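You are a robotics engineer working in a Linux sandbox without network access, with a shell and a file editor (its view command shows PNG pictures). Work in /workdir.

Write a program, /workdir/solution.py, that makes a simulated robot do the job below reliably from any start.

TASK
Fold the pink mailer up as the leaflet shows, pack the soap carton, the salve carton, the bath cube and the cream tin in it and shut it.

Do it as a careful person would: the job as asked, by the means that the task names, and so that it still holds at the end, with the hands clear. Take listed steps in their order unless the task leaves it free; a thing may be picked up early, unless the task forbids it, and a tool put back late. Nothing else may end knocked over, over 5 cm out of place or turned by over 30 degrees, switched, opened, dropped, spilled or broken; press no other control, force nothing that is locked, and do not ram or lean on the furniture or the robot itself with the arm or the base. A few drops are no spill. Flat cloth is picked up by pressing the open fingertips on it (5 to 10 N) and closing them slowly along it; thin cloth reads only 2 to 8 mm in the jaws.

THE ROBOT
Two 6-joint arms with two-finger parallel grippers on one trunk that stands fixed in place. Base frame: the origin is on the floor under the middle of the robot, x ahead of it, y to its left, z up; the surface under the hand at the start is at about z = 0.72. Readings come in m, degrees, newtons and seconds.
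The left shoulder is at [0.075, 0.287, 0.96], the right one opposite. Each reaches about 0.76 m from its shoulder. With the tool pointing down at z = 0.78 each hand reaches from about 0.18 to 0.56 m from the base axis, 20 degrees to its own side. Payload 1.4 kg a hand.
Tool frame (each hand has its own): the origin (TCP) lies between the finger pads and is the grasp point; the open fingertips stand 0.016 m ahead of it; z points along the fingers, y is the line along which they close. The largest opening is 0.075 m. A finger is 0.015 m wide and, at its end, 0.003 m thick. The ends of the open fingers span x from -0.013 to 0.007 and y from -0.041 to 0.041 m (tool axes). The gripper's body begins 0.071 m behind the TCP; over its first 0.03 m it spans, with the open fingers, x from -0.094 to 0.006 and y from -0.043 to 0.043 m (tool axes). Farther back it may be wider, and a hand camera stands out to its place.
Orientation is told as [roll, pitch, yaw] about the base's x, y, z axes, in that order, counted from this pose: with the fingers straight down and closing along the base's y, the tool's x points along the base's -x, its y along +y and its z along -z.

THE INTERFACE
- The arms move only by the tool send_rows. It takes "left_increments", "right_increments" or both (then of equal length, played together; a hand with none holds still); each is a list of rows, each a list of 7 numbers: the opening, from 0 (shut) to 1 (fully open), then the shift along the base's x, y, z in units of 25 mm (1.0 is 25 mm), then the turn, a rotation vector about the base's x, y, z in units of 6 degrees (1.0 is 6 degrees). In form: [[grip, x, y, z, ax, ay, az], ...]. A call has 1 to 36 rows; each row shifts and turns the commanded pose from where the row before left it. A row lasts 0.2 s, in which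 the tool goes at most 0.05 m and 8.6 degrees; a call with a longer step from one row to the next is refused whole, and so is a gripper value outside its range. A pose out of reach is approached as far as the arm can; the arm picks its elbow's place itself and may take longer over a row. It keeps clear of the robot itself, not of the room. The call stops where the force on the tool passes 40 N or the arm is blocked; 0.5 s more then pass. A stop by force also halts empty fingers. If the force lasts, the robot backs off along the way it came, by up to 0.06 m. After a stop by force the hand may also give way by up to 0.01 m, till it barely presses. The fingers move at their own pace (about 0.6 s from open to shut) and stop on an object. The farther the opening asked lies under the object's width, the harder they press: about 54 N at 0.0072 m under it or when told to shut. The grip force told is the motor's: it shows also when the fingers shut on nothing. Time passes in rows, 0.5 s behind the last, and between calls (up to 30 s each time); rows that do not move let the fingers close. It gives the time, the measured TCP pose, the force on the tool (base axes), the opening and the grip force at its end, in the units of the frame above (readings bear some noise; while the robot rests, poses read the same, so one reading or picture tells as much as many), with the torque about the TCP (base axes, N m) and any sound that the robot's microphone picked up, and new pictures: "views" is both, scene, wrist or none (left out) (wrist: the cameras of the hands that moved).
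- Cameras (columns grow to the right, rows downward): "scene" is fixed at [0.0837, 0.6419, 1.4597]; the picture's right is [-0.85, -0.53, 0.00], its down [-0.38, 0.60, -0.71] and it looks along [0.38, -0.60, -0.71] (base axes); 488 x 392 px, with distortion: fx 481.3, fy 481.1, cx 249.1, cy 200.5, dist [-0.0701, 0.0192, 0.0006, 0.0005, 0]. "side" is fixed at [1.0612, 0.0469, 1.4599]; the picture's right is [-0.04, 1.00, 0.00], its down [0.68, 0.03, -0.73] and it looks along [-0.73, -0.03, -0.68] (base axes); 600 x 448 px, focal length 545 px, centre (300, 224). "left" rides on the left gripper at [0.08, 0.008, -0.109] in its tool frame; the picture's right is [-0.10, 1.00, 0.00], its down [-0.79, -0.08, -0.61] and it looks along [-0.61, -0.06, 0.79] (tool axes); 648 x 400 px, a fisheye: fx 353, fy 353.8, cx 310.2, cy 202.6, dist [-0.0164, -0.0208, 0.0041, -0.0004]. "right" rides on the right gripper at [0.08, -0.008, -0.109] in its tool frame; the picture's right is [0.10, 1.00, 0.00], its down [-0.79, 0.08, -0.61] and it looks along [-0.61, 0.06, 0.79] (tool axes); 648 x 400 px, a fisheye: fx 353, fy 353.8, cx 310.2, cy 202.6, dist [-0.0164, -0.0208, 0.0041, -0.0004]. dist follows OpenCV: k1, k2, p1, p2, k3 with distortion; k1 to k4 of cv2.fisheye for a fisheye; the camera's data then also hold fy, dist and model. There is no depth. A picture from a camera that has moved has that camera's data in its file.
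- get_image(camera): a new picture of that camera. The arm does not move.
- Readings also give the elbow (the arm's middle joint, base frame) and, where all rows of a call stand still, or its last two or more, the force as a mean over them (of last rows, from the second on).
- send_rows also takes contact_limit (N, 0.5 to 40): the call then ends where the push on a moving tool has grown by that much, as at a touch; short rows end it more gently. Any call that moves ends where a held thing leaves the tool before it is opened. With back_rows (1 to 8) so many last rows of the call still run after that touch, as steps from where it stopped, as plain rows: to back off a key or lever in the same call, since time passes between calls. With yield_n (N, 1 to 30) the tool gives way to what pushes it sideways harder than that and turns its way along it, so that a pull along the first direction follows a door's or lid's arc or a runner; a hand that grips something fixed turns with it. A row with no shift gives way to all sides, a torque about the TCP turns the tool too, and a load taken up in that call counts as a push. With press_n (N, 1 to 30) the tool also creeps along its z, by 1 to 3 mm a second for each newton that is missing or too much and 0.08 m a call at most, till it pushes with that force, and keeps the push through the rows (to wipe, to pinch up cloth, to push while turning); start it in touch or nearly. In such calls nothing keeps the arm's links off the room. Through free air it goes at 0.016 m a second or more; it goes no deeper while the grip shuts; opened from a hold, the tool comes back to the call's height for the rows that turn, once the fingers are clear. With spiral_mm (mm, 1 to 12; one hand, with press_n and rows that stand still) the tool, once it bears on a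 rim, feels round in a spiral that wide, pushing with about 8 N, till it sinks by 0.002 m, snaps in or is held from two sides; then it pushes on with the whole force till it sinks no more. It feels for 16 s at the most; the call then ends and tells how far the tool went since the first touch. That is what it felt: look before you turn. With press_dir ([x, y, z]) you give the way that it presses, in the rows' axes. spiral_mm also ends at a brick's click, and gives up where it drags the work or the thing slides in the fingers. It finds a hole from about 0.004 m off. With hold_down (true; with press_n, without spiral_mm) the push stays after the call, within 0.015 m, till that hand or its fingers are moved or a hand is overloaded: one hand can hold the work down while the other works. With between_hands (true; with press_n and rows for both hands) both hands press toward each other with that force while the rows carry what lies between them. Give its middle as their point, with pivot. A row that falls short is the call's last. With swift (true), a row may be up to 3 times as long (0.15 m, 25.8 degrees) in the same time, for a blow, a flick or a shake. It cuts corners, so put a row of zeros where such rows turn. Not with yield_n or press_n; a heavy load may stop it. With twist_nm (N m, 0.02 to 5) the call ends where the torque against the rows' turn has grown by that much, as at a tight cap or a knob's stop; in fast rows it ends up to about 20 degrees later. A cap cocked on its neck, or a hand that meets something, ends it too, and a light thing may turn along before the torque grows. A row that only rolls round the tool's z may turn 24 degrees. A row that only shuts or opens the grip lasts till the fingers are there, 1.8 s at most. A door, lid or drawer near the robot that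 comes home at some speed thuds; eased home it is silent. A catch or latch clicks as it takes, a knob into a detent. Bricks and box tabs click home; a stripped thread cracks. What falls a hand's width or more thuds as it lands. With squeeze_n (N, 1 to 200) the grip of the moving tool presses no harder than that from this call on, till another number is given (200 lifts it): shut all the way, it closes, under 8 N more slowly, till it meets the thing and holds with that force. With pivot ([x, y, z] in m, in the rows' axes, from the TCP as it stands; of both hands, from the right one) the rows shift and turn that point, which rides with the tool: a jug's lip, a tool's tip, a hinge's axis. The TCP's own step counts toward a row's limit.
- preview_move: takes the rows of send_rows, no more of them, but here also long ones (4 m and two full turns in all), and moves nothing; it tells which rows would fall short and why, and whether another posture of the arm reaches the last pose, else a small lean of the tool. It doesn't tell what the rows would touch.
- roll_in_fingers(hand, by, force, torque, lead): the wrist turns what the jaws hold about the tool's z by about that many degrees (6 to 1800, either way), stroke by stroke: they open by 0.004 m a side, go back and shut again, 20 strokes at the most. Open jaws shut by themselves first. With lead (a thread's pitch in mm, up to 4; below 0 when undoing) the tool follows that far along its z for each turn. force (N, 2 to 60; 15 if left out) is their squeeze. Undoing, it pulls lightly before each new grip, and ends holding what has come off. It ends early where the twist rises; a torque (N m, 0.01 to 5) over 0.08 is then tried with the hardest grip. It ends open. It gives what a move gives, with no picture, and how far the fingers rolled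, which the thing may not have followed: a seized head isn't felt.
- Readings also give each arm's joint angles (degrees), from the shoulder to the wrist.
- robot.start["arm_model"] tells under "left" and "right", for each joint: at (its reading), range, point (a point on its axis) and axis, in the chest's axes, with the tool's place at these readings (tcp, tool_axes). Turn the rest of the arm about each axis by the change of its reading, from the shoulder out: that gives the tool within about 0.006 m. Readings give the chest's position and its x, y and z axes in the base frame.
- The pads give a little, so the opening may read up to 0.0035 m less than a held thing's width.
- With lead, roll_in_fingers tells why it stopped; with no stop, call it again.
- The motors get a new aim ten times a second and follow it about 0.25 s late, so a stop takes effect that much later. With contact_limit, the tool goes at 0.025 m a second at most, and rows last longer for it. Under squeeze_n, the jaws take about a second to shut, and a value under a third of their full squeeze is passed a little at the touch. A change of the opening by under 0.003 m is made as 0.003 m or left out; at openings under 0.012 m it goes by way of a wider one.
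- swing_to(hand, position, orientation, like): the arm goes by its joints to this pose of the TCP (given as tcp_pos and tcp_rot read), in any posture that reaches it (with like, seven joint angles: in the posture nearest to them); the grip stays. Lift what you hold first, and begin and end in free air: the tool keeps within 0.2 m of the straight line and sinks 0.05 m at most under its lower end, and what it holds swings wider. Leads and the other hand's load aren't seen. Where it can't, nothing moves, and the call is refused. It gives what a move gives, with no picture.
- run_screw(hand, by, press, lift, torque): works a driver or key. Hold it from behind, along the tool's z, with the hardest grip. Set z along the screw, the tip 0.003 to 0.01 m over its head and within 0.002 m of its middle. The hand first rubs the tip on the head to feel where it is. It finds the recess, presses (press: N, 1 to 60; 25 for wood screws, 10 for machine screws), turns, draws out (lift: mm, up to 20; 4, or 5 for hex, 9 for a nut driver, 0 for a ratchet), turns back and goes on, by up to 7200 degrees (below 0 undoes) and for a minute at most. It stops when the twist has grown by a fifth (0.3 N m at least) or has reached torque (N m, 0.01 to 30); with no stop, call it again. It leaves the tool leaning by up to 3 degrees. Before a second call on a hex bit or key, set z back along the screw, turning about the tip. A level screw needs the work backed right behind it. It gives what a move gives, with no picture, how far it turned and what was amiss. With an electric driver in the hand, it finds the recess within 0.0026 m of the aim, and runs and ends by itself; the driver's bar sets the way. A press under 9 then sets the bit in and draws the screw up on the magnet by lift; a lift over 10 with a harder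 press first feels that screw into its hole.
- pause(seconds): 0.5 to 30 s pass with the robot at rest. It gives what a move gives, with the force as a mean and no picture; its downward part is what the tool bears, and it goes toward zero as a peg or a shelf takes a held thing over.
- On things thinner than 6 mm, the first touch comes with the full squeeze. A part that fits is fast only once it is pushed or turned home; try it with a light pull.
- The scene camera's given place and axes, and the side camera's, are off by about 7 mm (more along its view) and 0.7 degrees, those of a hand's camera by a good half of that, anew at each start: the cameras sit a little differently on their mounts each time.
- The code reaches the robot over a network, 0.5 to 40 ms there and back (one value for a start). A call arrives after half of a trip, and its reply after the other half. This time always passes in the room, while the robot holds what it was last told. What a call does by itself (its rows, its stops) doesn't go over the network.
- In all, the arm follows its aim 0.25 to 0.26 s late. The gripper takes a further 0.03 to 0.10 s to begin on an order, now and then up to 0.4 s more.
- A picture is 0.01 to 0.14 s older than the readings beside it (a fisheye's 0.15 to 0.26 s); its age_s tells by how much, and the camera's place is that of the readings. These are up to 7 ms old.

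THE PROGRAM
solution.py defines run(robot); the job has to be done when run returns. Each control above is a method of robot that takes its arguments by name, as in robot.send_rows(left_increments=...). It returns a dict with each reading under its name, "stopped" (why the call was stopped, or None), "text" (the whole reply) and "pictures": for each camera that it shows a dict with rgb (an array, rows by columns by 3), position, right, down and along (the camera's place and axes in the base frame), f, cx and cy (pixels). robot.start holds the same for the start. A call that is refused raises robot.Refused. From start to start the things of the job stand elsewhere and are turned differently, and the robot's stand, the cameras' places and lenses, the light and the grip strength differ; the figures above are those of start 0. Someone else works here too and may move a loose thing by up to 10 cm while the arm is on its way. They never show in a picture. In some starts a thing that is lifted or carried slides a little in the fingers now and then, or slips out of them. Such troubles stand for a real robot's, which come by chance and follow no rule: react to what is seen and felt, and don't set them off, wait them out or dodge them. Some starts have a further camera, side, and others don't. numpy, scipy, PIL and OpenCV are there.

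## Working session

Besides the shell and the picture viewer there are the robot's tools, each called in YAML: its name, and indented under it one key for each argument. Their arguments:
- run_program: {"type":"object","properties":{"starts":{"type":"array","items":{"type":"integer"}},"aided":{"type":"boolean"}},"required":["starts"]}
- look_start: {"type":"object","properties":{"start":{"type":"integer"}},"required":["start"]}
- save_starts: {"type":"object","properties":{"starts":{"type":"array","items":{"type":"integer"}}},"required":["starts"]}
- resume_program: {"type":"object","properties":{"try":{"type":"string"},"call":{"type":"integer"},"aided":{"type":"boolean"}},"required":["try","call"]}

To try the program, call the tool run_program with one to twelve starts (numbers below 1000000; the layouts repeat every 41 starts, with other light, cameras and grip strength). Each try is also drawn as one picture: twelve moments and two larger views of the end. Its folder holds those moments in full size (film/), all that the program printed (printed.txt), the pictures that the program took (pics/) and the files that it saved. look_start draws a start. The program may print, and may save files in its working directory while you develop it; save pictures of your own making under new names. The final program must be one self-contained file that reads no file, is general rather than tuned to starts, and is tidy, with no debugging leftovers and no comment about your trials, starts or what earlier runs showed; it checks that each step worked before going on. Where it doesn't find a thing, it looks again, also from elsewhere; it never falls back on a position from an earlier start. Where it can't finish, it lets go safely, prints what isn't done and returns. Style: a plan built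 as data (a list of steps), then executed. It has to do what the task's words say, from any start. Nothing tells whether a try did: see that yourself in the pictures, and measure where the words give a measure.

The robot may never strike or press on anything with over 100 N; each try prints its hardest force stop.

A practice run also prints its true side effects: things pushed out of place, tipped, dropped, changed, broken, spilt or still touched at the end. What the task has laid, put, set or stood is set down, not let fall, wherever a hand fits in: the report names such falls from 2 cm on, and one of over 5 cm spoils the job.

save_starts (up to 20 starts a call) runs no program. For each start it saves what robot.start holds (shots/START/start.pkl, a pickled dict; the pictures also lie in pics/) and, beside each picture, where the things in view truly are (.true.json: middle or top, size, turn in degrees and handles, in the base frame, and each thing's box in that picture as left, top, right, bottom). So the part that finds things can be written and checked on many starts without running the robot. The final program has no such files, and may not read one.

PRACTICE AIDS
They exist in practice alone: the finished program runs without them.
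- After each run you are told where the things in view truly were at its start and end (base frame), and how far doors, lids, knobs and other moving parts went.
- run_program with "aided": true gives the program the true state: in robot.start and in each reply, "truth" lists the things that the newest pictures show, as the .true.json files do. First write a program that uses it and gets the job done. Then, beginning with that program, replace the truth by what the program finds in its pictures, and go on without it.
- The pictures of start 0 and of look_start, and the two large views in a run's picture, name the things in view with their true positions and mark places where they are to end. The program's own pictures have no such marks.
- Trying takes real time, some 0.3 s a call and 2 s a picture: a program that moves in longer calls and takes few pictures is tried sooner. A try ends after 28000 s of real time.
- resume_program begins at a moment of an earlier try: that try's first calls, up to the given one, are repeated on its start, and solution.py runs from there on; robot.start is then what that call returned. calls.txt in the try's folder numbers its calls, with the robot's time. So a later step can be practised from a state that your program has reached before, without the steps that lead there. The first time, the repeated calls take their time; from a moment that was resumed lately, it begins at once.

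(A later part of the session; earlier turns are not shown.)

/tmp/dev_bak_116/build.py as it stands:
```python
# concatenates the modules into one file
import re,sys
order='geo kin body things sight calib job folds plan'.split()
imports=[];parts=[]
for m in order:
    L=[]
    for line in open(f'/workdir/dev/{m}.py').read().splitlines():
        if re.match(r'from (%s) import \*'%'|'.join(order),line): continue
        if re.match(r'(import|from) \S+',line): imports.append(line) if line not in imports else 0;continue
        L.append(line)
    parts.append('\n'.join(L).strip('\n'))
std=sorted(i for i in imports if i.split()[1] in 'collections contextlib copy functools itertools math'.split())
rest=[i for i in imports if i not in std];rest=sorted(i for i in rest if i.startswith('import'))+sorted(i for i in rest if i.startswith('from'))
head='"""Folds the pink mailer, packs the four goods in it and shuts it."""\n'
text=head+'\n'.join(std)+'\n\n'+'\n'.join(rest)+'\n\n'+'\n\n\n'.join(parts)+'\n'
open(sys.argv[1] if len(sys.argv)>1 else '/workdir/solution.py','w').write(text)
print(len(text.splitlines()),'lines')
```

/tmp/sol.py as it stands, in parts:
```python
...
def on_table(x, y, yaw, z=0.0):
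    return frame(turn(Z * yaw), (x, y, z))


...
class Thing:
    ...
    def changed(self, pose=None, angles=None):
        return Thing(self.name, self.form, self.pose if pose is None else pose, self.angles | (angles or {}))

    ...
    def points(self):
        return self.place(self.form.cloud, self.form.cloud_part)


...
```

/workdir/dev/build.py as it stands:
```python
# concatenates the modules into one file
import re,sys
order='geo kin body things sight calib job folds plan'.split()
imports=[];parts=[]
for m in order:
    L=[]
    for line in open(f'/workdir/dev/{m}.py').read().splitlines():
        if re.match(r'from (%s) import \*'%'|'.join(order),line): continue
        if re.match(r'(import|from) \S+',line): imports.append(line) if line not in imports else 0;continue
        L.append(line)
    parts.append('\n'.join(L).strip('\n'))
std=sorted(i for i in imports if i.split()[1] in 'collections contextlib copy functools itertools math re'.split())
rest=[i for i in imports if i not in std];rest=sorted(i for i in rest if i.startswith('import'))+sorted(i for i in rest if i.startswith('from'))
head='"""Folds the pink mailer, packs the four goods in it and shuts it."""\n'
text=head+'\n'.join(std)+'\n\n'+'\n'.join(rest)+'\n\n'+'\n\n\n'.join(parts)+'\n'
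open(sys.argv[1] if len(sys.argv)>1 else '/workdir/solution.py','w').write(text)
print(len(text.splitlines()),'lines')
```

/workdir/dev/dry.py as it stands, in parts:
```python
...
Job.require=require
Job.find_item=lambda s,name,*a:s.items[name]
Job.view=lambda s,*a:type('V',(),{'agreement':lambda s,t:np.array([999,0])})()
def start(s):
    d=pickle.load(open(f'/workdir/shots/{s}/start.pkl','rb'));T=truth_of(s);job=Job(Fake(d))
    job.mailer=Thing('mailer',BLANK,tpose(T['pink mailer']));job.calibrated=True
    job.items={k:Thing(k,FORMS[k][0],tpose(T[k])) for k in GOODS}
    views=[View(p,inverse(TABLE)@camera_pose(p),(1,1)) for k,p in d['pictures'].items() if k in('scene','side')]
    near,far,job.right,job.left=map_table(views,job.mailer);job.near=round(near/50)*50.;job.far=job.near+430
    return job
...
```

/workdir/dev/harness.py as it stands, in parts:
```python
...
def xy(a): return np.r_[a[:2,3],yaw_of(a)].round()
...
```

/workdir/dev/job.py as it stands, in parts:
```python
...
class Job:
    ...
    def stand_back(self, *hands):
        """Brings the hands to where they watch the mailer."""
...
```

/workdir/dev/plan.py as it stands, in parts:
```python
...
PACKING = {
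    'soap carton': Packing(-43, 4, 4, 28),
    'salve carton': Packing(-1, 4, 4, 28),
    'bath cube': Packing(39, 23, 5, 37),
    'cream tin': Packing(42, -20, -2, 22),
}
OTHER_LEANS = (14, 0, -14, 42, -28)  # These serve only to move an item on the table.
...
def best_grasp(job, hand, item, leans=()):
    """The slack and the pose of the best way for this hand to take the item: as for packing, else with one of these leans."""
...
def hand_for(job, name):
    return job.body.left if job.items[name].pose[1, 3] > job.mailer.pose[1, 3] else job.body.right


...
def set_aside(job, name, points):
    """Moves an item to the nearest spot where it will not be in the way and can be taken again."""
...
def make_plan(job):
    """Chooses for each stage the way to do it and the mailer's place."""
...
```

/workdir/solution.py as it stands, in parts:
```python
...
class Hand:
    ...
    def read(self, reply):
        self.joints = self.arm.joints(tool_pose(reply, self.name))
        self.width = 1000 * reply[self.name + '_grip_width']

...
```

```bash
cd /workdir/dev; cat folds.py
```

```text
from job import *

# ---------------------------------------------------------------- folding the tray


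def finger(opening):
    """The end of one finger, in the hand's frame; with a negative opening, of the other."""
    return 0, opening / 2, 0


def push(force, rotation, tip):
    """Force and torque about the hand's middle for a push with one of its points."""
    return np.r_[force, np.cross(rotation @ np.asarray(tip, float), force) / 1000]


def panel(name, angles):
    return BLANK.poses(angles)[name]


def hold_down(side, x, y, rotation, force):
    side.approach(at((x, y, 28), rotation), 0)
    side.go(at((x, y, 3), rotation), load(0, 0, -force), speed=8)


def lift_off(side, x=0, z=30):
    side.go(load(), moved(side.here, x=x, z=z))


def prise_up(side, edge, y, span, roll):
    """Lifts a flat flap: one finger pins the card behind its crease while the other grips its edge and rolls it up."""
    anchor, level = (edge - span, y, CARD), math.degrees(CARD / span)

    def stand(lean, pin, toe):
        rotation = tilted(0, lean)
        return (at(anchor, rotation, finger(span)), None,
                push(-pin * Z, rotation, finger(span)) + push(-toe * Z, rotation, finger(-span)))

    start = stand(level, 0, 0)[0]
    side.approach(moved(start, z=30), min(OPEN, span + 13), confirm=True)
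    side.go(moved(start, z=8), start, stand(level, 4, 4), speed=6, wait=1)
    side.go(jaws(span), wait=3)
    side.go(stand(level, 22, 5), wait=1)
    side.go(jaws(span - 8), wait=4, squeeze_n=10)
    side.go(stand(level, 22, 2.5), stand(level, 22, 0),
            *(stand(-angle, 22, -min(2, angle / 2.5)) for angle in (0, 2, 5, *np.linspace(9, roll, 4))), wait=2)
    top, _, pin = stand(-roll, 17.6, 0)
    side.go((None, min(OPEN, span + 14), pin), (moved(top, x=4), None, ()),
            at(np.add(anchor, (4, 0, 45)), tilted(), finger(span)), squeeze_n=200)


# For each wall: the hand's slant on the ear, how far along it and at what angle it is taken, where and how the other
# hand holds the blank meanwhile, the crank's way as (wall's angle, ear's angle, upward push), the angle that it goes
# on to if the arm reaches that far, and the angle that the wall springs back to.
CRANKS = {
    'back': (28, 32, 66, (60, 0, tilted(0, 25, 0), 10),
             ((15, 55, 1), (30, 48, 1), (60, 28, 0), (90, 0, -1), (110, -15, -3), (125, -24, -4), (140, -30, -5)), 140, 70),
    'front': (43, 24, 60, (55, -15, tilted(90, 25, -10), 8),
              ((30, 42, 0), (60, 30, 0), (75, 15, 0), (90, -8, -1), (105, -25, -3), (120, -30, -4), (142, -36, -5)), 154, 80),
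}


def raise_wall(side, wall):
    """Takes the wall by its ear and cranks it well past upright, so that it stands when it springs back."""
    slant, along, taken, holder, way, utmost, standing = CRANKS[wall]
    s, ear, rest, fork = (1 if wall == 'back' else -1), wall + ' ear', side.angle(wall), 36

    def on_ear(bend, fold, slant=slant, along=along, height=41, opening=0, lag=0):
        rotation = turn(-Y * lag) @ turn(Z * s * slant) @ tilted(0, 90)
        return panel('right ' + ear, {wall: bend, 'right ' + ear: fold}) @ at(
            (95 + along, s * (54 + height), 0 if opening else CARD / 2), rotation, finger(-opening))

    def under(x, y, z):
        return panel(wall, {wall: rest}) @ at((x, s * y, z), turn(Z * s * 10) @ tilted(0, 52), finger(-fork))

    def further(reached):
        """The ways to go on from that angle, the farthest first; some draw the blank along a little."""
        for bend, (yaw, y), fold in itertools.product(
                range(utmost, reached, -2), ((0, 0), (0, -12), (-6, -12), (0, -24), (-12, -24)), (-38, -34, -30)):
            pose = on_ear(bend, fold, slant - 4)
            yield moved(about(pose[:3, 3], Z * yaw) @ pose, y=y)

    if side.angle(ear) < 10 and rest < 8:
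        prise_up(side, 145, s * 76, 64, 29)
        side.expect({ear: 15})
    side.approach(under(160, 88, 14), fork, confirm=True)
    hold_down(side.other, *holder)
    side.go(under(150, 87, 5.5), under(135, 85, 5.5), speed=6)
    side.go(*(on_ear(rest, fold, slant * share, 38, 36, fork, lag) for fold, lag, share in
              ((30, 15, 0.45), (45, 10, 0.7), (taken, 4, 1))), on_ear(rest, taken, opening=fork), speed=6)
    side.go(*((on_ear(rest, taken, opening=fork * share), fork * share) for share in (0.75, 0.5, 0.25, 0)), wait=3)
    side.expect({ear: taken})
    side.job.require(side.hand.width > 1.2, f'the {ear} is not in the fingers')
    lift_off(side.other, x=10, z=20)
    side.job.stand_back(side.other.hand)
    beyond = [] if side.job.rehearsing else next(
        ([(pose, None, (0, 0, -6.5))] for pose in further(way[-1][0]) if side.hand.reaches(side.world(pose), 0, 1.5)), [])
    way = [(on_ear(bend, fold), None, (0, 0, force)) for bend, fold, force in way if bend > min(rest, 70) + 10]
    side.go(*way, *beyond, speed=6)
    side.job.pause(6)
    side.go(*way[:-4:-1], (way[-4][0], None, ()), speed=8)
    side.go(jaws(24), jaws(24), drawn_back(side.here, 50), speed=10)
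    side.expect({wall: standing, ear: -3})


# The way of the shut fingers behind each ear: its angle; how far along it, up it and off it they are; their lean.
SWEEPS = {
    'back': ((0, 66, 28, 20, 0, 55, -5), (0, 35, 28, 20, 0, 55, -5), (25, 33, 26, 13, 0, 50, -20),
             (50, 35, 22, 6, 0, 45, -27), (90, 41, 17, 4, 0, 32, -38), (125, 42, 16, 5, 0, 25, -42),
             (160, 42, 16, 5, 0, 10, -45)),
    'front': ((0, 66, 26, 22, -45, 32, -20), (0, 34, 26, 22, -45, 32, -20), (45, 38, 22, 6, -30, 36, -25),
              (90, 42, 16, 4, -10, 38, -20), (125, 42, 16, 6, 0, 35, -15), (160, 42, 16, 7, 0, 28, -6)),
}


def fold_ears(side):
    """Sweeps both ears of one side far in, so that they spring back to a right angle."""
    hold_down(side.other, 140, 0, tilted(60, 20, -10), 14)
    for wall, sweep in SWEEPS.items():
        s, ear, way = (1 if wall == 'back' else -1), wall + ' ear', []
        if wall == 'front' or side.angle(ear) < 40:
            for fold, along, height, off, *lean in sweep:
                pose = panel('right ' + ear, {wall: side.angle(wall), 'right ' + ear: fold})
                way.append((at(carry(pose, (95 + along, s * (54 + height), -off)), tilted(*lean)), 0,
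                            pose[:3, 2] * 0.8 * (fold > 30)))
            side.approach(way[0][0], 0, confirm=wall == 'back')
            side.go(*way[1:], speed=8, wait=1)
            side.go((way[-2][0], 0, ()), way[-3][0], moved(way[-3][0], x=25), moved(way[-3][0], x=50, z=25), speed=12)
            side.expect({ear: 82})
    lift_off(side.other)


def start_side_wall(side):
    prise_up(side, 222.3, -26, 58.5, 35)
    side.expect({'top': 2, 'inner': 14})


def on_inner(outer, top, inner, along, y=0, off=0):
    """The inner wall's pose for these angles, and a point on its outer face."""
    pose = panel('right inner', {'right outer': outer, 'right top': top, 'right inner': inner})
    return pose, carry(pose, (163 + along, y, -off))


def clasp(side, confirm=False):
    """Takes hold of a finished side wall."""
    rotation = tilted(0, 0, -28)
    side.approach(at((95, -32, 80), rotation), 30, confirm)
    side.go(at((95, -12, 40), rotation), (at((95, -12, 39), rotation), 0), wait=3, speed=10, squeeze_n=20)
    side.go(load(0, 0, -12))


def unclasp(side):
    side.go(load(), (moved(side.here, z=1), 30), moved(side.here, y=-22, z=43), squeeze_n=200, speed=12)


def stand_up_side(side):
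    """Gets a finger under the side's end and swings the side upright; it springs back about half way."""
    fork = 36

    def under(point, out, back):
        return at(point, tilted(0, out, back), finger(-fork))

    def behind(outer, bend, out, back, along=44, off=0):
        return under(on_inner(outer, bend, bend, along, 0, off)[1], out, back)

    side.approach(under((235, 0, 14), 50, -8), fork, confirm=True)
    if side.other.angle('outer') < 80:
        hold_down(side.other, 55, 0, tilted(20, 15, -24), 14)
    side.go(under((225, 0, 5), 50, -8), under((212, 0, 5), 50, -8), speed=6)
    side.go(behind(6, 10, 50, -8), behind(25, 11, 50, -10), behind(50, 10, 45, -15), behind(75, 10, 40, -20),
            behind(90, 14, 35, -25), speed=8)
    side.go(behind(70, 10, 35, -25), behind(40, 9, 45, -15), behind(40, 9, 45, -15, 75, 10), speed=10)
    side.expect({'outer': 42, 'top': 1, 'inner': 16})


def clamped(outer, top, force=0, along=4):
    """The waypoint with the fingers on both faces of the inner wall, their ends that far from the top crease."""
    pose = panel('right top', {'right outer': outer, 'right top': top})
    grip = at((156.3 + along, -34, CARD / 2), turn(Y * 90) @ tilted(0, 0, -30))
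    return pose @ grip, None, turn(-Y * outer) @ Z * force


def crease_top(side):
    """Clamps the inner crease flat and bends the stiffer top crease alone, past a right angle."""
    rest, bend = side.angle('outer'), side.angle('top') + side.angle('inner') / 2
    side.approach(clamped(rest, bend, along=76)[0], 50)
    side.go(clamped(rest, bend, along=14), speed=10)
    side.go(clamped(rest, bend), speed=4, wait=1)
    side.go(jaws(0), wait=5, squeeze_n=200)
    side.job.require(1.2 < side.hand.width < 4.5, 'the side is not in the fingers')
    side.go(clamped(40, 45, -2.5), clamped(18, 85, -4), clamped(4, 111, -4.5), speed=6)
    side.job.pause(4)
    side.go(clamped(20, 88, -1), clamped(48, 58, 1.5), speed=6)
    side.go((clamped(38, 60)[0], 30, ()), clamped(30, 62, along=76), speed=8)
    side.expect({'outer': 24, 'top': 55, 'inner': 12})


FLANK, SLOPE = (-22, 0, -18), tilted(-90, 44, 0)


def bear_on_ears(side):
    """Holds the mailer down with the flanks of the open fingers on this side's ears; the back ear is taken higher up."""
    back, front = (carry(panel('right back ear', {'back': side.angle(wall), 'right back ear': 90}), (95 + along, 124 - 0.56 * along, 0))[1]
                   for wall, along in (('back', 28), ('front', 32)))
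    y, opening = (back - front) / 2, min(74, back + front - 12)
    side.approach(at((99, y, 78), SLOPE, FLANK), opening, confirm=True)
    side.go(at((99, y, 60), SLOPE, FLANK), (None, None, push(-13 * Z, SLOPE, FLANK)), speed=6, wait=1)


def gather(side, opening, wait=1):
    """Leads the ears with the fingers that bear on them: the nearer these are, the farther in lean front and back wall."""
    side.go((at((97, 0, 46 + opening / 5), SLOPE, FLANK), opening), speed=1, wait=wait)
    side.expect({'front': 89, 'back': 90})


def tuck_ears(side):
    """Pushes both ears in, so that they do not stand over the flat side."""
    rotation = tilted(-90, 35, 0)
    side.approach(at((135, 0, 38), rotation), 44)
    side.go(at((84, 0, 34), rotation), speed=8, wait=1)
    side.go(at((135, 0, 42), rotation), speed=14)
    side.expect({'front ear': 88, 'back ear': 88})


PALM = (6, 0, -80)


def raked(out):
    """A hand that leans far along a side wall, and by that much out over it."""
    return turn(Y * out) @ tilted(0, 0, -47)


def astride(x, z, out=0):
    """The hand's pose across a side wall."""
    return at((x, 26, z), raked(out))


def on_wall(outer, top, inner, along, out, force, off=0):
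    """The waypoint with one fingertip on the inner wall and the other behind the outer wall, at these angles."""
    point, across = on_inner(outer, top, inner, along, 26, off)[1], turn(Y * out) @ X
    face = panel('right outer', {'right outer': outer})
    opening = min(44, (point - face[:3, 3]) @ face[:3, 2] / max(0.1, -across @ face[:3, 2]))
    return at(point, raked(out), finger(opening)), opening, force


def push_up_side(side):
    """Pushes the outer wall upright from behind; it springs back about half way."""
    def behind(outer, off=3, along=47):
        return at(carry(panel('right outer', {'right outer': outer}), (98.3 + along, -10, -off)),
                  tilted(0, 60 - outer / 3, -20))

    rest = max(15, side.angle('outer'))
    side.approach(behind(rest, 7, 85), 0)
    side.go(behind(rest, 6), *((behind(outer), 0, turn(-Y * outer) @ Z * 2) for outer in (rest + 15, 70, 94)), speed=6, wait=3)
    side.go((behind(70), 0, ()), behind(40, 6), behind(40, 6, 85), speed=10)
    side.expect({'outer': 50})


def lean_in(side):
    """Brings the side nearly upright, so that it has passed the lid's wing."""
    rest, top, inner = map(side.angle, ('outer', 'top', 'inner'))
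    side.approach(*on_wall(rest, top, inner, 18, 42, (), off=16)[:2])
    side.go(on_wall(rest + 2, top + 2, inner, 18, 42, ()), on_wall(76, top + 12, inner + 4, 22, 40, (-1.5, 0, -1)), speed=5)


def roll_in(side, gathering):
    """Leads the inner wall over the ears and down between the front and the back wall, which get more room if it sticks."""
    leaning, level = side.here, on_wall(89, 82, 25, 24, 30, (-1, 0, -3))
    for opening in (34, 39, 45):
        if gathering:
            gather(side.other, opening, wait=2)
        side.go(level, speed=4, wait=1)
        if side.actual[2, 3] < level[0][2, 3] + 5.5:
            break
        side.go((leaning, None, (-1.5, 0, 0)), speed=4)
    side.go(on_wall(89, 90, 42, 30, 12, (-1.5, 0, -2.5)), speed=4)
    side.job.require(side.actual[2, 3] < 49, 'the inner wall does not go down')
    side.expect({'top': 60, 'inner': 35})


def squeeze(side):
    """Slides down on both faces of the double wall and squeezes it shut."""
    side.go((astride(83, 27, 2), 36, (-1.5, 0, -2)), (astride(84, 16, -4), 34), speed=4, wait=1)
    side.go((astride(90, 16, -4), 22, (-1.5, 0, -1)), (astride(95, 16, 5), 0, (-1, 0, 0)), wait=4, speed=2, squeeze_n=200)
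    for _ in range(3):
        if side.hand.width > 11.5:
            side.go(*(astride(95, 16, out) for out in (10, -4, 10, 3)), wait=1, speed=3)
    side.job.require(6 < side.hand.width < 11.5, 'the side wall does not close')


def press_tabs(side, clicks, gathering):
    """Bears on the fold with the palm till the tabs click; the fingers, gripping askew, keep them over their slots."""
    def bearing(z, down, opening):
        return astride(middle, z, -7), opening, push(-down * Z, raked(-7), PALM)

    for grip in (8, 11, 14):
        middle = side.actual[0, 3] - 2
        side.go(bearing(17, 3, 17), wait=1, speed=4)
        side.go(bearing(16, 4, 0), wait=5, squeeze_n=grip)
        side.go(bearing(12, 10, 0), bearing(11, 22, 0), speed=2, wait=3)
        if gathering and side.job.body.clicks < clicks + 2:
            gather(side.other, 18, wait=2)
        side.go(bearing(11, 22, 17), wait=3, squeeze_n=200)
        if side.job.body.clicks >= clicks + 2:
            break
        side.go(bearing(17, 2, 17), (astride(middle + 2, 16), 0, ()), speed=4, wait=3)
    side.job.require(side.job.body.clicks > clicks, 'the tabs do not click')
    side.expect({'outer': 90, 'top': 90, 'inner': 90})
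    side.go(bearing(11, 2, 18), (astride(middle + 2, 16), 26, ()), speed=3)
    side.go(moved(astride(middle + 2, 80), y=-25), speed=10)


def fold_side(side):
    """Makes one double side wall, while the other hand keeps the tray square and in its place."""
    job, other, second = side.job, side.other, side.other.angle('outer') > 80
    if side.angle('outer') < 20 and side.angle('top') + side.angle('inner') < 8:
        start_side_wall(side)
    if side.angle('top') > 30:
        job.survey({side.crease('outer'): 90, side.crease('inner'): 110})
    if second:
        clasp(other, confirm=True)
    if side.angle('top') < 30:
        if second:
            tuck_ears(side)
        stand_up_side(side)
        job.look([side.hand], {side.crease('outer'): SPRUNG_BACK})
        job.require(side.angle('outer') > 22, 'the side has not come up')
        crease_top(side)
        push_up_side(side)
        if not second:
            lift_off(other, z=70)
    elif side.angle('outer') < 44:
        push_up_side(side)
    clicks = job.body.clicks
    if not second:
        bear_on_ears(other)
    if side.angle('outer') > 75:
        side.approach(moved(astride(88, 80), y=-25), 36)
    else:
        lean_in(side)
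        if not second:
            gather(other, 27)
        roll_in(side, not second)
    if not second:
        gather(other, 22)
    squeeze(side)
    press_tabs(side, clicks, not second)
    if second:
        unclasp(other)
        side.expect({'front': 89.5, 'back': 90})
    else:
        lift_off(other, x=10, z=35)


# ---------------------------------------------------------------- shutting the lid
# With the back wall upright, the lid's frame is the mailer's, turned about the lid's crease.


def lid_at(angle):
    return about((0, 54, 59.05), X * angle)


def on_wing(lid, x, y, z=108, out=72, opening=0):
    """The hand's pose across the lid's edge; the lower the lid is, the nearer to its end, to pass over the side wall."""
    return lid_at(lid) @ at((x, y, z + np.interp(lid, (20, 50), (0, 23))), tilted(90, out, 0), finger(opening))


def hold_lid(side):
    """Pinches the lid across its flat wing."""
    lid = side.angle('lid')
    side.approach(on_wing(lid, 155, 54, 112, 68), 34, confirm=True)
    side.go(on_wing(lid, 66, 54, 94, 68), speed=10)
    side.go((on_wing(lid, 65, 54, 94, 68), 0), wait=4, squeeze_n=40)
    side.job.require(side.hand.width > 1.2, 'the lid is not in the fingers')


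def fold_wing(side):
    """Sweeps the wing round with one finger and pinches it flat on the lid; the hand keeps holding both."""
    lid, opening = side.angle('lid'), 42
    swing = [(38, 18)] + [(39 * math.cos(a) + 4 * math.sin(a), 4 * math.cos(a) - 39 * math.sin(a))
                          for a in np.radians([15, 35, 60, 85, 105, 122])]
    way = [on_wing(lid, 87 + x, 54 + y, 112, opening=opening) for x, y in swing]
    side.approach(moved(way[0], x=22), opening)
    side.go(way[0])
    side.track(way[1:])
    side.go((on_wing(lid, 66, 51), 0, ()), speed=3, wait=4, squeeze_n=40)
    side.expect({'wing': 172})
    side.job.require(side.hand.width > 3.5, 'the wing is not folded')


def release_wing(side, lid):
    side.go((on_wing(lid, 72, 44), 28, ()), (on_wing(lid, 88, 42), 36), on_wing(lid, 130, 42),
            speed=5, squeeze_n=200)
    side.expect({'wing': 100})


def on_tuck(lid, tuck, along, back, opening, force=0, off=0):
    """The waypoint with the front finger on the tuck, that far from its crease."""
    pose = panel('tuck', {'back': 90, 'lid': lid, 'tuck': tuck})
    return at(carry(pose, (25, 216.2 + along, -off)), tilted(90, 0, -back), finger(opening)), opening, pose[:3, 2] * force


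def wedge(lid, back, push, across=0, tuck=120, along=29):
    """The waypoint with the tuck's crease between the fingers, which push toward the lid's crease and across that."""
    front, rear = math.radians(180 - tuck - lid + back), math.radians(lid - back)
    opening = along * math.cos(front) * (math.tan(rear) + math.tan(front)) + 3
    return *on_tuck(lid, tuck, along, back, opening)[:2], lid_at(lid + 8)[:3, :3] @ (0, -across, -push)


def on_lid(lid, back, off, opening=72):
    """Pose and opening with the rear finger on the lid, that far from its end."""
    return at(carry(lid_at(lid), (25, 55.35, 163.5 - off)), tilted(90, 0, -back), finger(-opening)), opening


def fold_tuck(side, lid):
    """Sweeps the tuck down onto the wings, harder where it does not yield. Tells whether it sits between the fingers."""
    def behind(tuck, force, off=2, along=43):
        return on_tuck(lid + 2, tuck, along - tuck / 14, lid + 2 - tuck / 18, opening, force, off)

    reached, force, opening = side.angle('tuck'), 3, 52
    side.approach(behind(reached - 8, 0, 20, 66)[0], opening)
    side.go(behind(reached - 8, 0, 20), behind(reached, 1), speed=10)
    side.other.go(load(0, 2.5, -3))
    while reached < 96 and force < 13:
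        side.go(behind(min(reached + 25, 112), force), speed=7)
        _, y, z = carry(inverse(lid_at(lid + 2)) @ side.actual, finger(opening))
        before, reached = reached, math.degrees(math.atan2(54 - y, z - 163.5))
        force += 1.5 * (reached < before + 11)
    side.other.go(load())
    for force in (8, 10, 12):
        side.go(wedge(lid, lid - 4, force, 1.5), speed=4, wait=2)
        short = (inverse(side.here) @ side.actual)[2, 3]
        if short > -1.5:
            break
    side.go(wedge(lid, lid - 4, 5.5, 1))
    return abs(short) < 7.5


def fold_wings(side):
    """Folds both wings in; the other hand goes on holding the lid and its wing."""
    job, other, rest = side.job, side.other, min(55, side.angle('lid'))
    side.expect({'lid': rest})
    first = other.angle('wing') < 30
    if first:
        hold_lid(other)
        fold_wing(side)
        grip = other.here
        other.go((grip, 34, ()), drawn_back(grip, 25), moved(drawn_back(grip, 25), x=70, z=15),
                 speed=10, wait=1, squeeze_n=200)
        job.look([other.hand])
    fold_wing(other)
    if first:
        release_wing(side, rest)
    other.go(on_wing(max(17, rest), 66, 51), speed=5, wait=1)
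    side.expect({'lid': max(15, rest)})


BACKSTOP = tilted(0, 54, 5)


def lead_tuck_in(side):
    """Folds the tuck and leads it in behind the front wall, while the other hand backs the tray."""
    job, other = side.job, side.other
    for tries in range(1, 4):
        job.look([side.hand], {'lid': 60, 'tuck': 90} if tries > 1 else {'lid': 60})
        rest = side.angle('lid')
        if fold_tuck(side, rest):
            break
        side.go((side.here, 60, ()), drawn_back(side.here, 85), speed=8)
        side.approach(on_wing(rest, 190, 54, 112), 42)
        job.require(tries < 3, 'the tuck does not fold')
    side.expect({'tuck': 116})
    release_wing(other, rest)
    other.go(moved(other.here, x=32, y=28))
    other.approach(at((45, 78, 48), BACKSTOP), 0)
    other.go(at((-2, 70, 40), BACKSTOP), at((-4, 61, 40), BACKSTOP), speed=6)
    side.expect({'lid': 45, 'tuck': 60})
    for lid, back in ((28, 17), (45, 25), (58, 30), (64, 33), (70, 36), (74, 37), (78, 38), (82, 38)):
        if lid == 45:
            other.go(load(0, -2, 0))
        if rest < lid <= 70 or lid > 70 and side.actual[2, 3] > 81:
            side.go(wedge(lid, back, 6.5, 1.5), speed=5)
    other.go(load())
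    side.go((*on_lid(72, 25, 26, 50), (0, 0, -3)), (*on_lid(76, 15, 24), (0, 0, -4)), speed=4, wait=1)


def shut_lid(side):
    """Folds the wings and the tuck in, unless they are in, and presses the lid down."""
    job, other, ajar = side.job, side.other, side.angle('lid') > 68
    if ajar:
        side.approach(*on_lid(side.angle('lid') - 18, 12, 24))
    else:
        fold_wings(side)
        lead_tuck_in(side)
    for lid, force in ((84, 5), (90, 12)):
        side.go((*on_lid(lid, 11, 24), (0, 0, -force)), speed=4, wait=1)
    job.pause(25 if ajar else 8)
    side.go(load(), on_lid(60, 10, 24)[0], speed=4)
    side.go(moved(side.here, z=45), speed=12)
    if not ajar:
        other.go(at((10, 72, 42), BACKSTOP), at((45, 78, 48), BACKSTOP), speed=8)
    side.expect({'lid': 90, 'tuck': 88})
    job.look([side.hand], {'lid': 100})
    if side.angle('lid') < 68:
        side.expect({'tuck': 50})
        job.look([side.hand], {'lid': 100, 'tuck': 100})
```

```bash
cd /workdir/runs/133_start53; wc -l calls.txt; head -c 600 calls.txt; echo; grep -n -v "send_rows\|get_image" calls.txt | tail -20; tail -150 calls.txt | cut -c1-200 | head -150
```

```text
638 calls.txt
1 0.1 s get_image
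2 0.2 s get_image
3 0.2 s get_image
4 0.3 s get_image
5 5.3 s send_rows
6 8.9 s send_rows
7 8.9 s get_image
8 10.9 s send_rows
9 10.9 s get_image
10 13.2 s send_rows
11 13.2 s get_image
12 16.4 s send_rows
13 16.4 s get_image
14 18.9 s send_rows
15 19.0 s get_image
16 21.5 s send_rows
17 21.5 s get_image
18 27.9 s send_rows
19 27.9 s get_image
20 32.3 s send_rows
21 32.4 s get_image
22 35.6 s send_rows
23 35.6 s get_image
24 38.1 s send_rows
25 38.1 s get_image
26 41.3 s send_rows
27 41.3 s get_image
28 45.1 s send_rows
29 45.1 s get_image
30 48.1 s send_rows
31 48.1 s get_im
129:129 239.4 s pause
214:214 387.0 s pause
330:330 632.3 s pause
388:388 766.1 s pause
603:603 1106.5 s pause
618:618 1127.5 s swing_to
620:620 1131.8 s swing_to
628:628 1163.9 s pause
489 937.4 s get_image
490 937.5 s get_image
491 939.6 s send_rows
492 941.6 s send_rows
493 942.8 s send_rows
494 943.9 s send_rows
495 945.2 s send_rows
496 951.6 s send_rows
497 951.7 s get_image
498 951.8 s get_image
499 951.8 s get_image
500 959.9 s send_rows
501 959.9 s get_image
502 960.0 s get_image
503 960.1 s get_image
504 960.2 s get_image
505 967.0 s send_rows
506 967.1 s get_image
507 967.1 s get_image
508 967.2 s get_image
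509 968.9 s send_rows
510 970.2 s send_rows
511 973.1 s send_rows
512 975.5 s send_rows
513 980.0 s send_rows
514 980.9 s send_rows
515 980.9 s get_image
516 981.0 s get_image
517 981.1 s get_image
518 984.9 s send_rows
519 984.9 s get_image
520 985.0 s get_image
521 985.1 s get_image
522 987.0 s send_rows
523 989.0 s send_rows
524 990.1 s send_rows
525 991.3 s send_rows
526 992.6 s send_rows
527 994.5 s send_rows
528 994.5 s get_image
529 994.6 s get_image
530 994.6 s get_image
531 1002.5 s send_rows
532 1002.5 s get_image
533 1002.6 s get_image
534 1002.6 s get_image
535 1002.7 s get_image
536 1006.1 s send_rows
537 1006.1 s get_image
538 1006.1 s get_image
539 1006.2 s get_image
540 1009.9 s send_rows
541 1011.5 s send_rows
542 1013.7 s send_rows
543 1014.6 s send_rows
544 1016.0 s send_rows
545 1016.9 s send_rows
546 1017.8 s send_rows
547 1018.5 s send_rows
548 1019.6 s send_rows
549 1020.8 s send_rows
550 1021.5 s send_rows
551 1022.3 s send_rows
552 1023.3 s send_rows
553 1024.3 s send_rows
554 1026.6 s send_rows
555 1030.0 s send_rows
556 1030.0 s get_image
557 1030.1 s get_image
558 1030.2 s get_image
559 1033.2 s send_rows
560 1034.0 s send_rows
561 1035.3 s send_rows
562 1036.3 s send_rows
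563 1037.0 s send_rows
564 1038.2 s send_rows
565 1039.3 s send_rows
566 1040.0 s send_rows
567 1040.8 s send_rows
568 1041.7 s send_rows
569 1042.7 s send_rows
570 1045.0 s send_rows
571 1048.8 s send_rows
572 1050.7 s send_rows
573 1050.8 s get_image
574 1050.8 s get_image
575 1050.9 s get_image
576 1057.6 s send_rows
577 1059.3 s send_rows
578 1060.1 s send_rows
579 1061.2 s send_rows
580 1062.2 s send_rows
581 1063.0 s send_rows
582 1063.7 s send_rows
583 1064.8 s send_rows
584 1065.9 s send_rows
585 1067.1 s send_rows
586 1067.8 s send_rows
587 1069.0 s send_rows
588 1069.7 s send_rows
589 1073.3 s send_rows
590 1074.2 s send_rows
591 1080.6 s send_rows
592 1083.3 s send_rows
593 1084.7 s send_rows
594 1085.8 s send_rows
595 1087.6 s send_rows
596 1089.0 s send_rows
597 1090.4 s send_rows
598 1091.9 s send_rows
599 1092.7 s send_rows
600 1095.3 s send_rows
601 1096.6 s send_rows
602 1098.0 s send_rows
603 1106.5 s pause
604 1109.9 s send_rows
605 1111.2 s send_rows
606 1112.0 s send_rows
607 1113.1 s send_rows
608 1114.3 s send_rows
609 1115.0 s send_rows
610 1115.8 s send_rows
611 1116.5 s send_rows
612 1117.3 s send_rows
613 1118.0 s send_rows
614 1118.8 s send_rows
615 1121.3 s send_rows
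616 1122.7 s send_rows
617 1126.8 s send_rows
618 1127.5 s swing_to
619 1131.0 s send_rows
620 1131.8 s swing_to
621 1131.8 s get_image
622 1131.9 s get_image
623 1132.0 s get_image
624 1132.0 s get_image
625 1135.4 s send_rows
626 1137.0 s send_rows
627 1138.3 s send_rows
628 1163.9 s pause
629 1167.2 s send_rows
630 1168.6 s send_rows
631 1168.6 s get_image
632 1168.7 s get_image
633 1168.8 s get_image
634 1171.7 s send_rows
635 1171.8 s get_image
636 1171.8 s get_image
637 1171.9 s get_image
638 1172.0 s get_image
```

```bash
cd /workdir/dev; timeout 500 python3 dry.py 3 19
```

```text
3 [449. 122. -95.] 300.0 [382.  74. -64.]l [ 372.   85. -118.]l [410. -20. -94.]l 0 D Aso 1 D 2 Asa Acr D 3 4 5 6 7 8 9 10 11 12 | t 926 n 329 p 206 cpu 55
19 [ 420.   94. -100.] 300.0 [ 334.    8. -100.]r [ 382.  105. -115.]l [410. -20. -94.]l 0 Aso Aba Asa D 1 D 2 Acr D 3 4 5 6 7 8 9 10 11 12 | t 954 n 341 p 209 cpu 60
```

```bash
cd /workdir/dev; cat > /tmp/t.py <<'EOF'
from dry import *
import itertools
job=start(0)
print(job.near,job.far,job.left,job.right,xy(job.mailer.pose),{k:xy(v.pose) for k,v in job.items.items()})
job.stand_back(*job.body.hands.values())
t0=time.time()
plan=make_plan(job)
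print(time.time()-t0,[xy(s.stance) for s in plan])
import copy
draw=np.random.default_rng(1)
base=dict(job.items)
for name,(x,y) in itertools.product(['soap carton','cream tin'],[(230,232),(230,330),(240,-240),(225,120),(590,300),(560,-420),(400,480)]):
    job.items=dict(base)
    yaw=draw.uniform(-180,180)
    job.items[name]=base[name].changed(on_table(x,y,yaw))
    hand=hand_for(job,name)
    t0=time.time()
    s=best_grasp(job,hand,job.items[name])[0],best_grasp(job,hand,job.items[name],OTHER_LEANS)[0]
    try:
        set_aside(job,name,job.mailer.points[:,:2]); r=str(xy(job.items[name].pose))
    except Trouble as e: r='!! '+str(e)
    job.stand_back(*job.body.hands.values())
    print(name,x,y,round(yaw),np.round(s,1),r,round(time.time()-t0,1),flush=True)
EOF
sed -i 's/^Job.find_item=/Job.seek_items0=Job.seek_items\nJob.find_item=/' dry.py; timeout 550 python3 - < /tmp/t.py
```

```text
250.0 680.0 570.0 -530.0 [ 352.   14. -128.] {'soap carton': array([ 289.,  289., -107.]), 'salve carton': array([ 328., -306., -106.]), 'bath cube': array([409., 355., -76.]), 'cream tin': array([ 417., -260.,  -75.])}
23.309499263763428 [array([ 346.,    4., -109.]), array([ 372.,   85., -118.]), array([414., -24., -93.])]
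soap carton 230 232 4 [-43.7  26.9] [295. 310.  64.] 0.6
soap carton 230 330 162 [-0.3 29. ] [295. 325. 132.] 0.5
soap carton 240 -240 -128 [-19.3  18.8] [ 295. -395. -128.] 0.4
soap carton 225 120 162 [-40.4  26.1] [295. 310. 132.] 0.7
soap carton 590 300 -68 [14.9 14.9] [595. 295. -68.] 0.4
soap carton 560 -420 -28 [30 30] [ 565. -425.  -28.] 0.4
soap carton 400 480 118 [19.7 19.7] [400. 475. 118.] 0.4
cream tin 230 232 -33 [ 0.1 16.3] [280. 385. -33.] 1.0
cream tin 230 330 18 [ 0.8 16.1] [280. 385.  18.] 0.8
cream tin 240 -240 -170 [ 6.6 10. ] [ 280. -395. -170.] 0.8
cream tin 225 120 91 [-1.9 14. ] [280. 385.  91.] 1.3
cream tin 590 300 14 [27.2 27.2] [595. 295.  14.] 0.6
cream tin 560 -420 -61 [30 30] [ 565. -425.  -61.] 0.6
cream tin 400 480 104 [30 30] [400. 475. 104.] 0.5
```

```bash
cd /workdir/dev; python3 build.py; cp ../solution.py sol_v3.py; python3 -c "
import ast,sys,re,collections
src=open('/workdir/solution.py').read()
t=ast.parse(src)
names=collections.Counter(re.findall(r'[A-Za-z_]\w*',src))
for n in ast.walk(t):
    if isinstance(n,(ast.FunctionDef,ast.ClassDef)) and names[n.name]<2: print('unused',n.name)
    if isinstance(n,ast.Assign):
        for x in ast.walk(n.targets[0]):
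            if isinstance(x,ast.Name) and names[x.id]<2: print('unused var',x.id)
            if isinstance(x,ast.Attribute) and names[x.attr]<2: print('unused attr',x.attr)
print(len(src.splitlines()), max(map(len,src.splitlines())))
"; head -40 ../solution.py
```

```text
2224 lines
unused run
2224 139
"""Folds the pink mailer, packs the four goods in it and shuts it."""
import collections
import contextlib
import copy
import functools
import itertools
import math
import re

import cv2
import numpy as np
from scipy.optimize import least_squares
from scipy.spatial import cKDTree
from scipy.spatial.distance import cdist
from scipy.spatial.transform import Rotation

# ---------------------------------------------------------------- geometry
# Lengths are in millimetres and angles in degrees throughout.

DOWN = np.diag([-1.0, 1.0, -1.0])
X, Y, Z = np.eye(3)


def unit(v):
    v = np.asarray(v, float)
    return v / (np.linalg.norm(v, axis=-1, keepdims=True) + 1e-12)


def turn(vector):
    """Rotation matrix of a rotation vector."""
    return cv2.Rodrigues(np.radians(np.asarray(vector, float)))[0]


def turn_of(matrix):
    return Rotation.from_matrix(matrix).as_rotvec(degrees=True)


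def frame(rotation=np.eye(3), origin=(0, 0, 0)):
    pose = np.eye(4)
    pose[:3, :3], pose[:3, 3] = rotation, origin
```

run_program:
  starts: [82,91,42,44,46,47,49,51,52,54,55,56]

```text
start 82: the program ran to its end; ended at 1096 s after 587 calls; force stops 0; side effects: none; picture: runs/136_start82/film.png
truly, at the start (base frame, m): pink mailer middle [0.352, 0.014, 0.721], turned -128.0 degrees; soap carton middle [0.289, 0.289, 0.73], turned -107.0 degrees; pink mailer inside top [0.355, 0.012, 0.723], turned -128.0 degrees; salve carton middle [0.328, -0.306, 0.73], turned -106.0 degrees; bath cube middle [0.409, 0.355, 0.731], turned -76.0 degrees; cream tin middle [0.417, -0.26, 0.729], turned -75.0 degrees; pink mailer right back ear middle [0.343, -0.129, 0.721], turned to 0.0 degrees (shut 90.0, open 0.0); pink mailer right lid wing middle [0.415, -0.173, 0.721], turned to 0.0 degrees (shut 90.0, open 0.0); pink mailer right outer wall middle [0.273, -0.086, 0.721], turned to -0.0 degrees (shut 90.0, open 0.0); pink mailer right wall top middle [0.253, -0.111, 0.721], turned to 0.0 degrees (shut 90.0, open 0.0); pink mailer right inner wall middle [0.233, -0.136, 0.721], turned to 0.0 degrees (shut 90.0, open 0.0); pink mailer back wall middle [0.418, -0.037, 0.721], turned to -0.0 degrees (shut 90.0, open 0.0); pink mailer lid middle [0.481, -0.087, 0.721], turned to -0.0 degrees (shut 90.0, open 0.0); pink mailer left front ear middle [0.362, 0.158, 0.721], turned to -0.0 degrees (shut 90.0, open 0.0); pink mailer front wall middle [0.287, 0.066, 0.721], turned to 0.0 degrees (shut 90.0, open 0.0); pink mailer tuck flap middle [0.542, -0.136, 0.721], turned to -0.0 degrees (shut 90.0, open 0.0)
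truly, at the end (base frame, m): pink mailer right wall top middle [0.409, -0.11, 0.779], turned to 92.0 degrees (shut 90.0, open 0.0); pink mailer left wall top middle [0.419, 0.08, 0.779], turned to 93.8 degrees (shut 90.0, open 0.0); pink mailer right outer wall middle [0.409, -0.113, 0.751], turned to 89.5 degrees (shut 90.0, open 0.0); pink mailer right inner wall middle [0.409, -0.106, 0.751], turned to 87.3 degrees (shut 90.0, open 0.0); pink mailer right lid wing middle [0.41, -0.097, 0.756], turned to 103.2 degrees (shut 90.0, open 0.0); pink mailer left outer wall middle [0.419, 0.083, 0.751], turned to 89.5 degrees (shut 90.0, open 0.0); pink mailer left inner wall middle [0.418, 0.076, 0.751], turned to 85.5 degrees (shut 90.0, open 0.0); pink mailer left lid wing middle [0.419, 0.067, 0.757], turned to 103.2 degrees (shut 90.0, open 0.0); pink mailer lid middle [0.414, -0.015, 0.777], turned to 91.2 degrees (shut 90.0, open 0.0); pink mailer front wall middle [0.36, -0.012, 0.75], turned to 89.1 degrees (shut 90.0, open 0.0); pink mailer back wall middle [0.467, -0.018, 0.751], turned to 91.3 degrees (shut 90.0, open 0.0); mailer leaflet middle [0.77, 0.02, 0.853], turned -90.0 degrees
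truly, parts that move: pink mailer right back ear turns from 90 (shut) to 0 (open) degrees: 0 at the start, -29.7 to 155.6 on the way, 89.5 at the end; pink mailer right lid wing turns from 90 (shut) to 0 (open) degrees: 0 at the start, -3.1 to 172 on the way, 103.2 at the end; pink mailer right outer wall turns from 90 (shut) to 0 (open) degrees: -0 at the start, -0.3 to 90.4 on the way, 89.5 at the end; pink mailer right wall top turns from 90 (shut) to 0 (open) degrees: 0 at the start, -0.5 to 98.4 on the way, 92 at the end; pink mailer right inner wall turns from 90 (shut) to 0 (open) degrees: 0 at the start, 0 to 109 on the way, 87.3 at the end; pink mailer back wall turns from 90 (shut) to 0 (open) degrees: -0 at the start, -0 to 137.7 on the way, 91.3 at the end; pink mailer lid turns from 90 (shut) to 0 (open) degrees: -0 at the start, -1.3 to 91.2 on the way, 91.2 at the end; pink mailer left front ear turns from 90 (shut) to 0 (open) degrees: -0 at the start, -34.6 to 161.7 on the way, 89.5 at the end

start 91: the program ran to its end; ended at 1025 s after 507 calls; force stops 0; side effects: none; picture: runs/136_start91/film.png
truly, at the start (base frame, m): pink mailer middle [0.476, 0.05, 0.721], turned -71.0 degrees; soap carton middle [0.402, 0.414, 0.73], turned -78.0 degrees; pink mailer inside top [0.48, 0.052, 0.723], turned -71.0 degrees; salve carton middle [0.422, -0.249, 0.73], turned -111.0 degrees; bath cube middle [0.515, 0.401, 0.731], turned -109.0 degrees; cream tin middle [0.53, -0.235, 0.729], turned -97.0 degrees; pink mailer front wall middle [0.398, 0.023, 0.721], turned to 0.0 degrees (shut 90.0, open 0.0); pink mailer left inner wall middle [0.412, 0.231, 0.721], turned to 0.0 degrees (shut 90.0, open 0.0); pink mailer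 right front ear middle [0.439, -0.089, 0.721], turned to -0.0 degrees (shut 90.0, open 0.0); pink mailer left wall top middle [0.423, 0.201, 0.721], turned to 0.0 degrees (shut 90.0, open 0.0); pink mailer left front ear middle [0.36, 0.135, 0.721], turned to -0.0 degrees (shut 90.0, open 0.0); pink mailer left outer wall middle [0.434, 0.17, 0.721], turned to -0.0 degrees (shut 90.0, open 0.0); pink mailer left back ear middle [0.514, 0.189, 0.721], turned to 0.0 degrees (shut 90.0, open 0.0); pink mailer right outer wall middle [0.519, -0.07, 0.721], turned to -0.0 degrees (shut 90.0, open 0.0); pink mailer right wall top middle [0.529, -0.101, 0.721], turned to 0.0 degrees (shut 90.0, open 0.0); pink mailer right inner wall middle [0.54, -0.131, 0.721], turned to 0.0 degrees (shut 90.0, open 0.0)
truly, at the end (base frame, m): pink mailer middle [0.423, -0.019, 0.721], turned -94.0 degrees; soap carton middle [0.402, 0.414, 0.73], turned -78.0 degrees; pink mailer inside top [0.427, -0.019, 0.723], turned -94.0 degrees; salve carton middle [0.534, -0.355, 0.73], turned -110.0 degrees; bath cube middle [0.515, 0.401, 0.731], turned -109.0 degrees; cream tin middle [0.563, -0.251, 0.729], turned -96.0 degrees; pink mailer right lid wing middle [0.485, -0.132, 0.831], turned to -1.3 degrees (shut 90.0, open 0.0); pink mailer left lid wing middle [0.5, 0.084, 0.831], turned to 0.0 degrees (shut 90.0, open 0.0); pink mailer right wall top middle [0.413, -0.152, 0.77], turned to 52.3 degrees (shut 90.0, open 0.0); pink mailer right inner wall middle [0.415, -0.123, 0.779], turned to 64.9 degrees (shut 90.0, open 0.0); pink mailer right back ear middle [0.45, -0.119, 0.752], turned to 81.9 degrees (shut 90.0, open 0.0); pink mailer left inner wall middle [0.437, 0.172,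 0.729], turned to 13.7 degrees (shut 90.0, open 0.0); pink mailer right outer wall middle [0.414, -0.135, 0.744], turned to 51.4 degrees (shut 90.0, open 0.0); pink mailer tuck flap middle [0.503, -0.025, 0.908], turned to -0.0 degrees (shut 90.0, open 0.0); pink mailer left back ear middle [0.468, 0.085, 0.752], turned to 59.9 degrees (shut 90.0, open 0.0); pink mailer left wall top middle [0.434, 0.141, 0.722], turned to -0.0 degrees (shut 90.0, open 0.0)
truly, parts that move: pink mailer front wall turns from 90 (shut) to 0 (open) degrees: 0 at the start, 0 to 146 on the way, 85.1 at the end; pink mailer left inner wall turns from 90 (shut) to 0 (open) degrees: 0 at the start, 0 to 37.6 on the way, 13.7 at the end; pink mailer right front ear turns from 90 (shut) to 0 (open) degrees: -0 at the start, -34.6 to 160.8 on the way, 82.6 at the end; pink mailer left wall top turns from 90 (shut) to 0 (open) degrees: 0 at the start, -0.7 to 0.4 on the way, -0 at the end; pink mailer left front ear turns from 90 (shut) to 0 (open) degrees: -0 at the start, -9 to 159.6 on the way, 58.7 at the end; pink mailer left outer wall turns from 90 (shut) to 0 (open) degrees: -0 at the start, -0.2 to 4.1 on the way, 4.1 at the end; pink mailer left back ear turns from 90 (shut) to 0 (open) degrees: 0 at the start, -28.8 to 153.4 on the way, 59.9 at the end; pink mailer right outer wall turns from 90 (shut) to 0 (open) degrees: -0 at the start, -0.1 to 90.5 on the way, 51.4 at the end
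fold the right side wall: the tabs do not click
fold the right side wall: the tabs do not click
fold the right side wall: the inner wall does not go down
fold the right side wall: the tabs do not click
Stopped: could not fold the right side wall. Not done: fold the right side wall, fold the left side wall, pack the soap carton, pack the salve carton, pack the bath cube, pack the cream tin, shut the lid.

start 42: the program ran to its end; ended at 1363 s after 727 calls; force stops 1, the hardest at 40 N; side effects: none; picture: runs/136_start42/film.png
truly, at the start (base frame, m): pink mailer middle [0.411, 0.108, 0.721], turned -66.0 degrees; soap carton middle [0.356, 0.364, 0.73], turned -94.0 degrees; pink mailer inside top [0.414, 0.11, 0.723], turned -66.0 degrees; salve carton middle [0.358, -0.276, 0.73], turned -113.0 degrees; bath cube middle [0.449, 0.401, 0.731], turned -98.0 degrees; cream tin middle [0.442, -0.233, 0.729], turned -75.0 degrees; pink mailer right front ear middle [0.383, -0.033, 0.721], turned to -0.0 degrees (shut 90.0, open 0.0); pink mailer front wall middle [0.335, 0.075, 0.721], turned to 0.0 degrees (shut 90.0, open 0.0); pink mailer right outer wall middle [0.462, -0.009, 0.721], turned to -0.0 degrees (shut 90.0, open 0.0); pink mailer left wall top middle [0.347, 0.254, 0.721], turned to 0.0 degrees (shut 90.0, open 0.0); pink mailer left outer wall middle [0.36, 0.225, 0.721], turned to -0.0 degrees (shut 90.0, open 0.0); pink mailer right wall top middle [0.475, -0.039, 0.721], turned to 0.0 degrees (shut 90.0, open 0.0); pink mailer left inner wall middle [0.334, 0.284, 0.721], turned to 0.0 degrees (shut 90.0, open 0.0); pink mailer left front ear middle [0.288, 0.184, 0.721], turned to -0.0 degrees (shut 90.0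, open 0.0); pink mailer right inner wall middle [0.487, -0.068, 0.721], turned to 0.0 degrees (shut 90.0, open 0.0); pink mailer left back ear middle [0.438, 0.249, 0.721], turned to 0.0 degrees (shut 90.0, open 0.0)
truly, at the end (base frame, m): pink mailer left wall top middle [0.405, 0.058, 0.779], turned to 93.4 degrees (shut 90.0, open 0.0); pink mailer right wall top middle [0.409, -0.133, 0.779], turned to 92.8 degrees (shut 90.0, open 0.0); pink mailer left outer wall middle [0.405, 0.061, 0.751], turned to 89.5 degrees (shut 90.0, open 0.0); pink mailer left inner wall middle [0.405, 0.054, 0.751], turned to 85.9 degrees (shut 90.0, open 0.0); pink mailer left lid wing middle [0.406, 0.045, 0.757], turned to 103.3 degrees (shut 90.0, open 0.0); pink mailer right outer wall middle [0.409, -0.136, 0.751], turned to 89.5 degrees (shut 90.0, open 0.0); pink mailer right lid wing middle [0.409, -0.12, 0.757], turned to 103.2 degrees (shut 90.0, open 0.0); pink mailer right inner wall middle [0.409, -0.129, 0.751], turned to 86.5 degrees (shut 90.0, open 0.0); pink mailer lid middle [0.407, -0.038, 0.777], turned to 91.5 degrees (shut 90.0, open 0.0); pink mailer front wall middle [0.352, -0.039, 0.75], turned to 89.3 degrees (shut 90.0, open 0.0); pink mailer back wall middle [0.46, -0.037, 0.751], turned to 91.0 degrees (shut 90.0, open 0.0)
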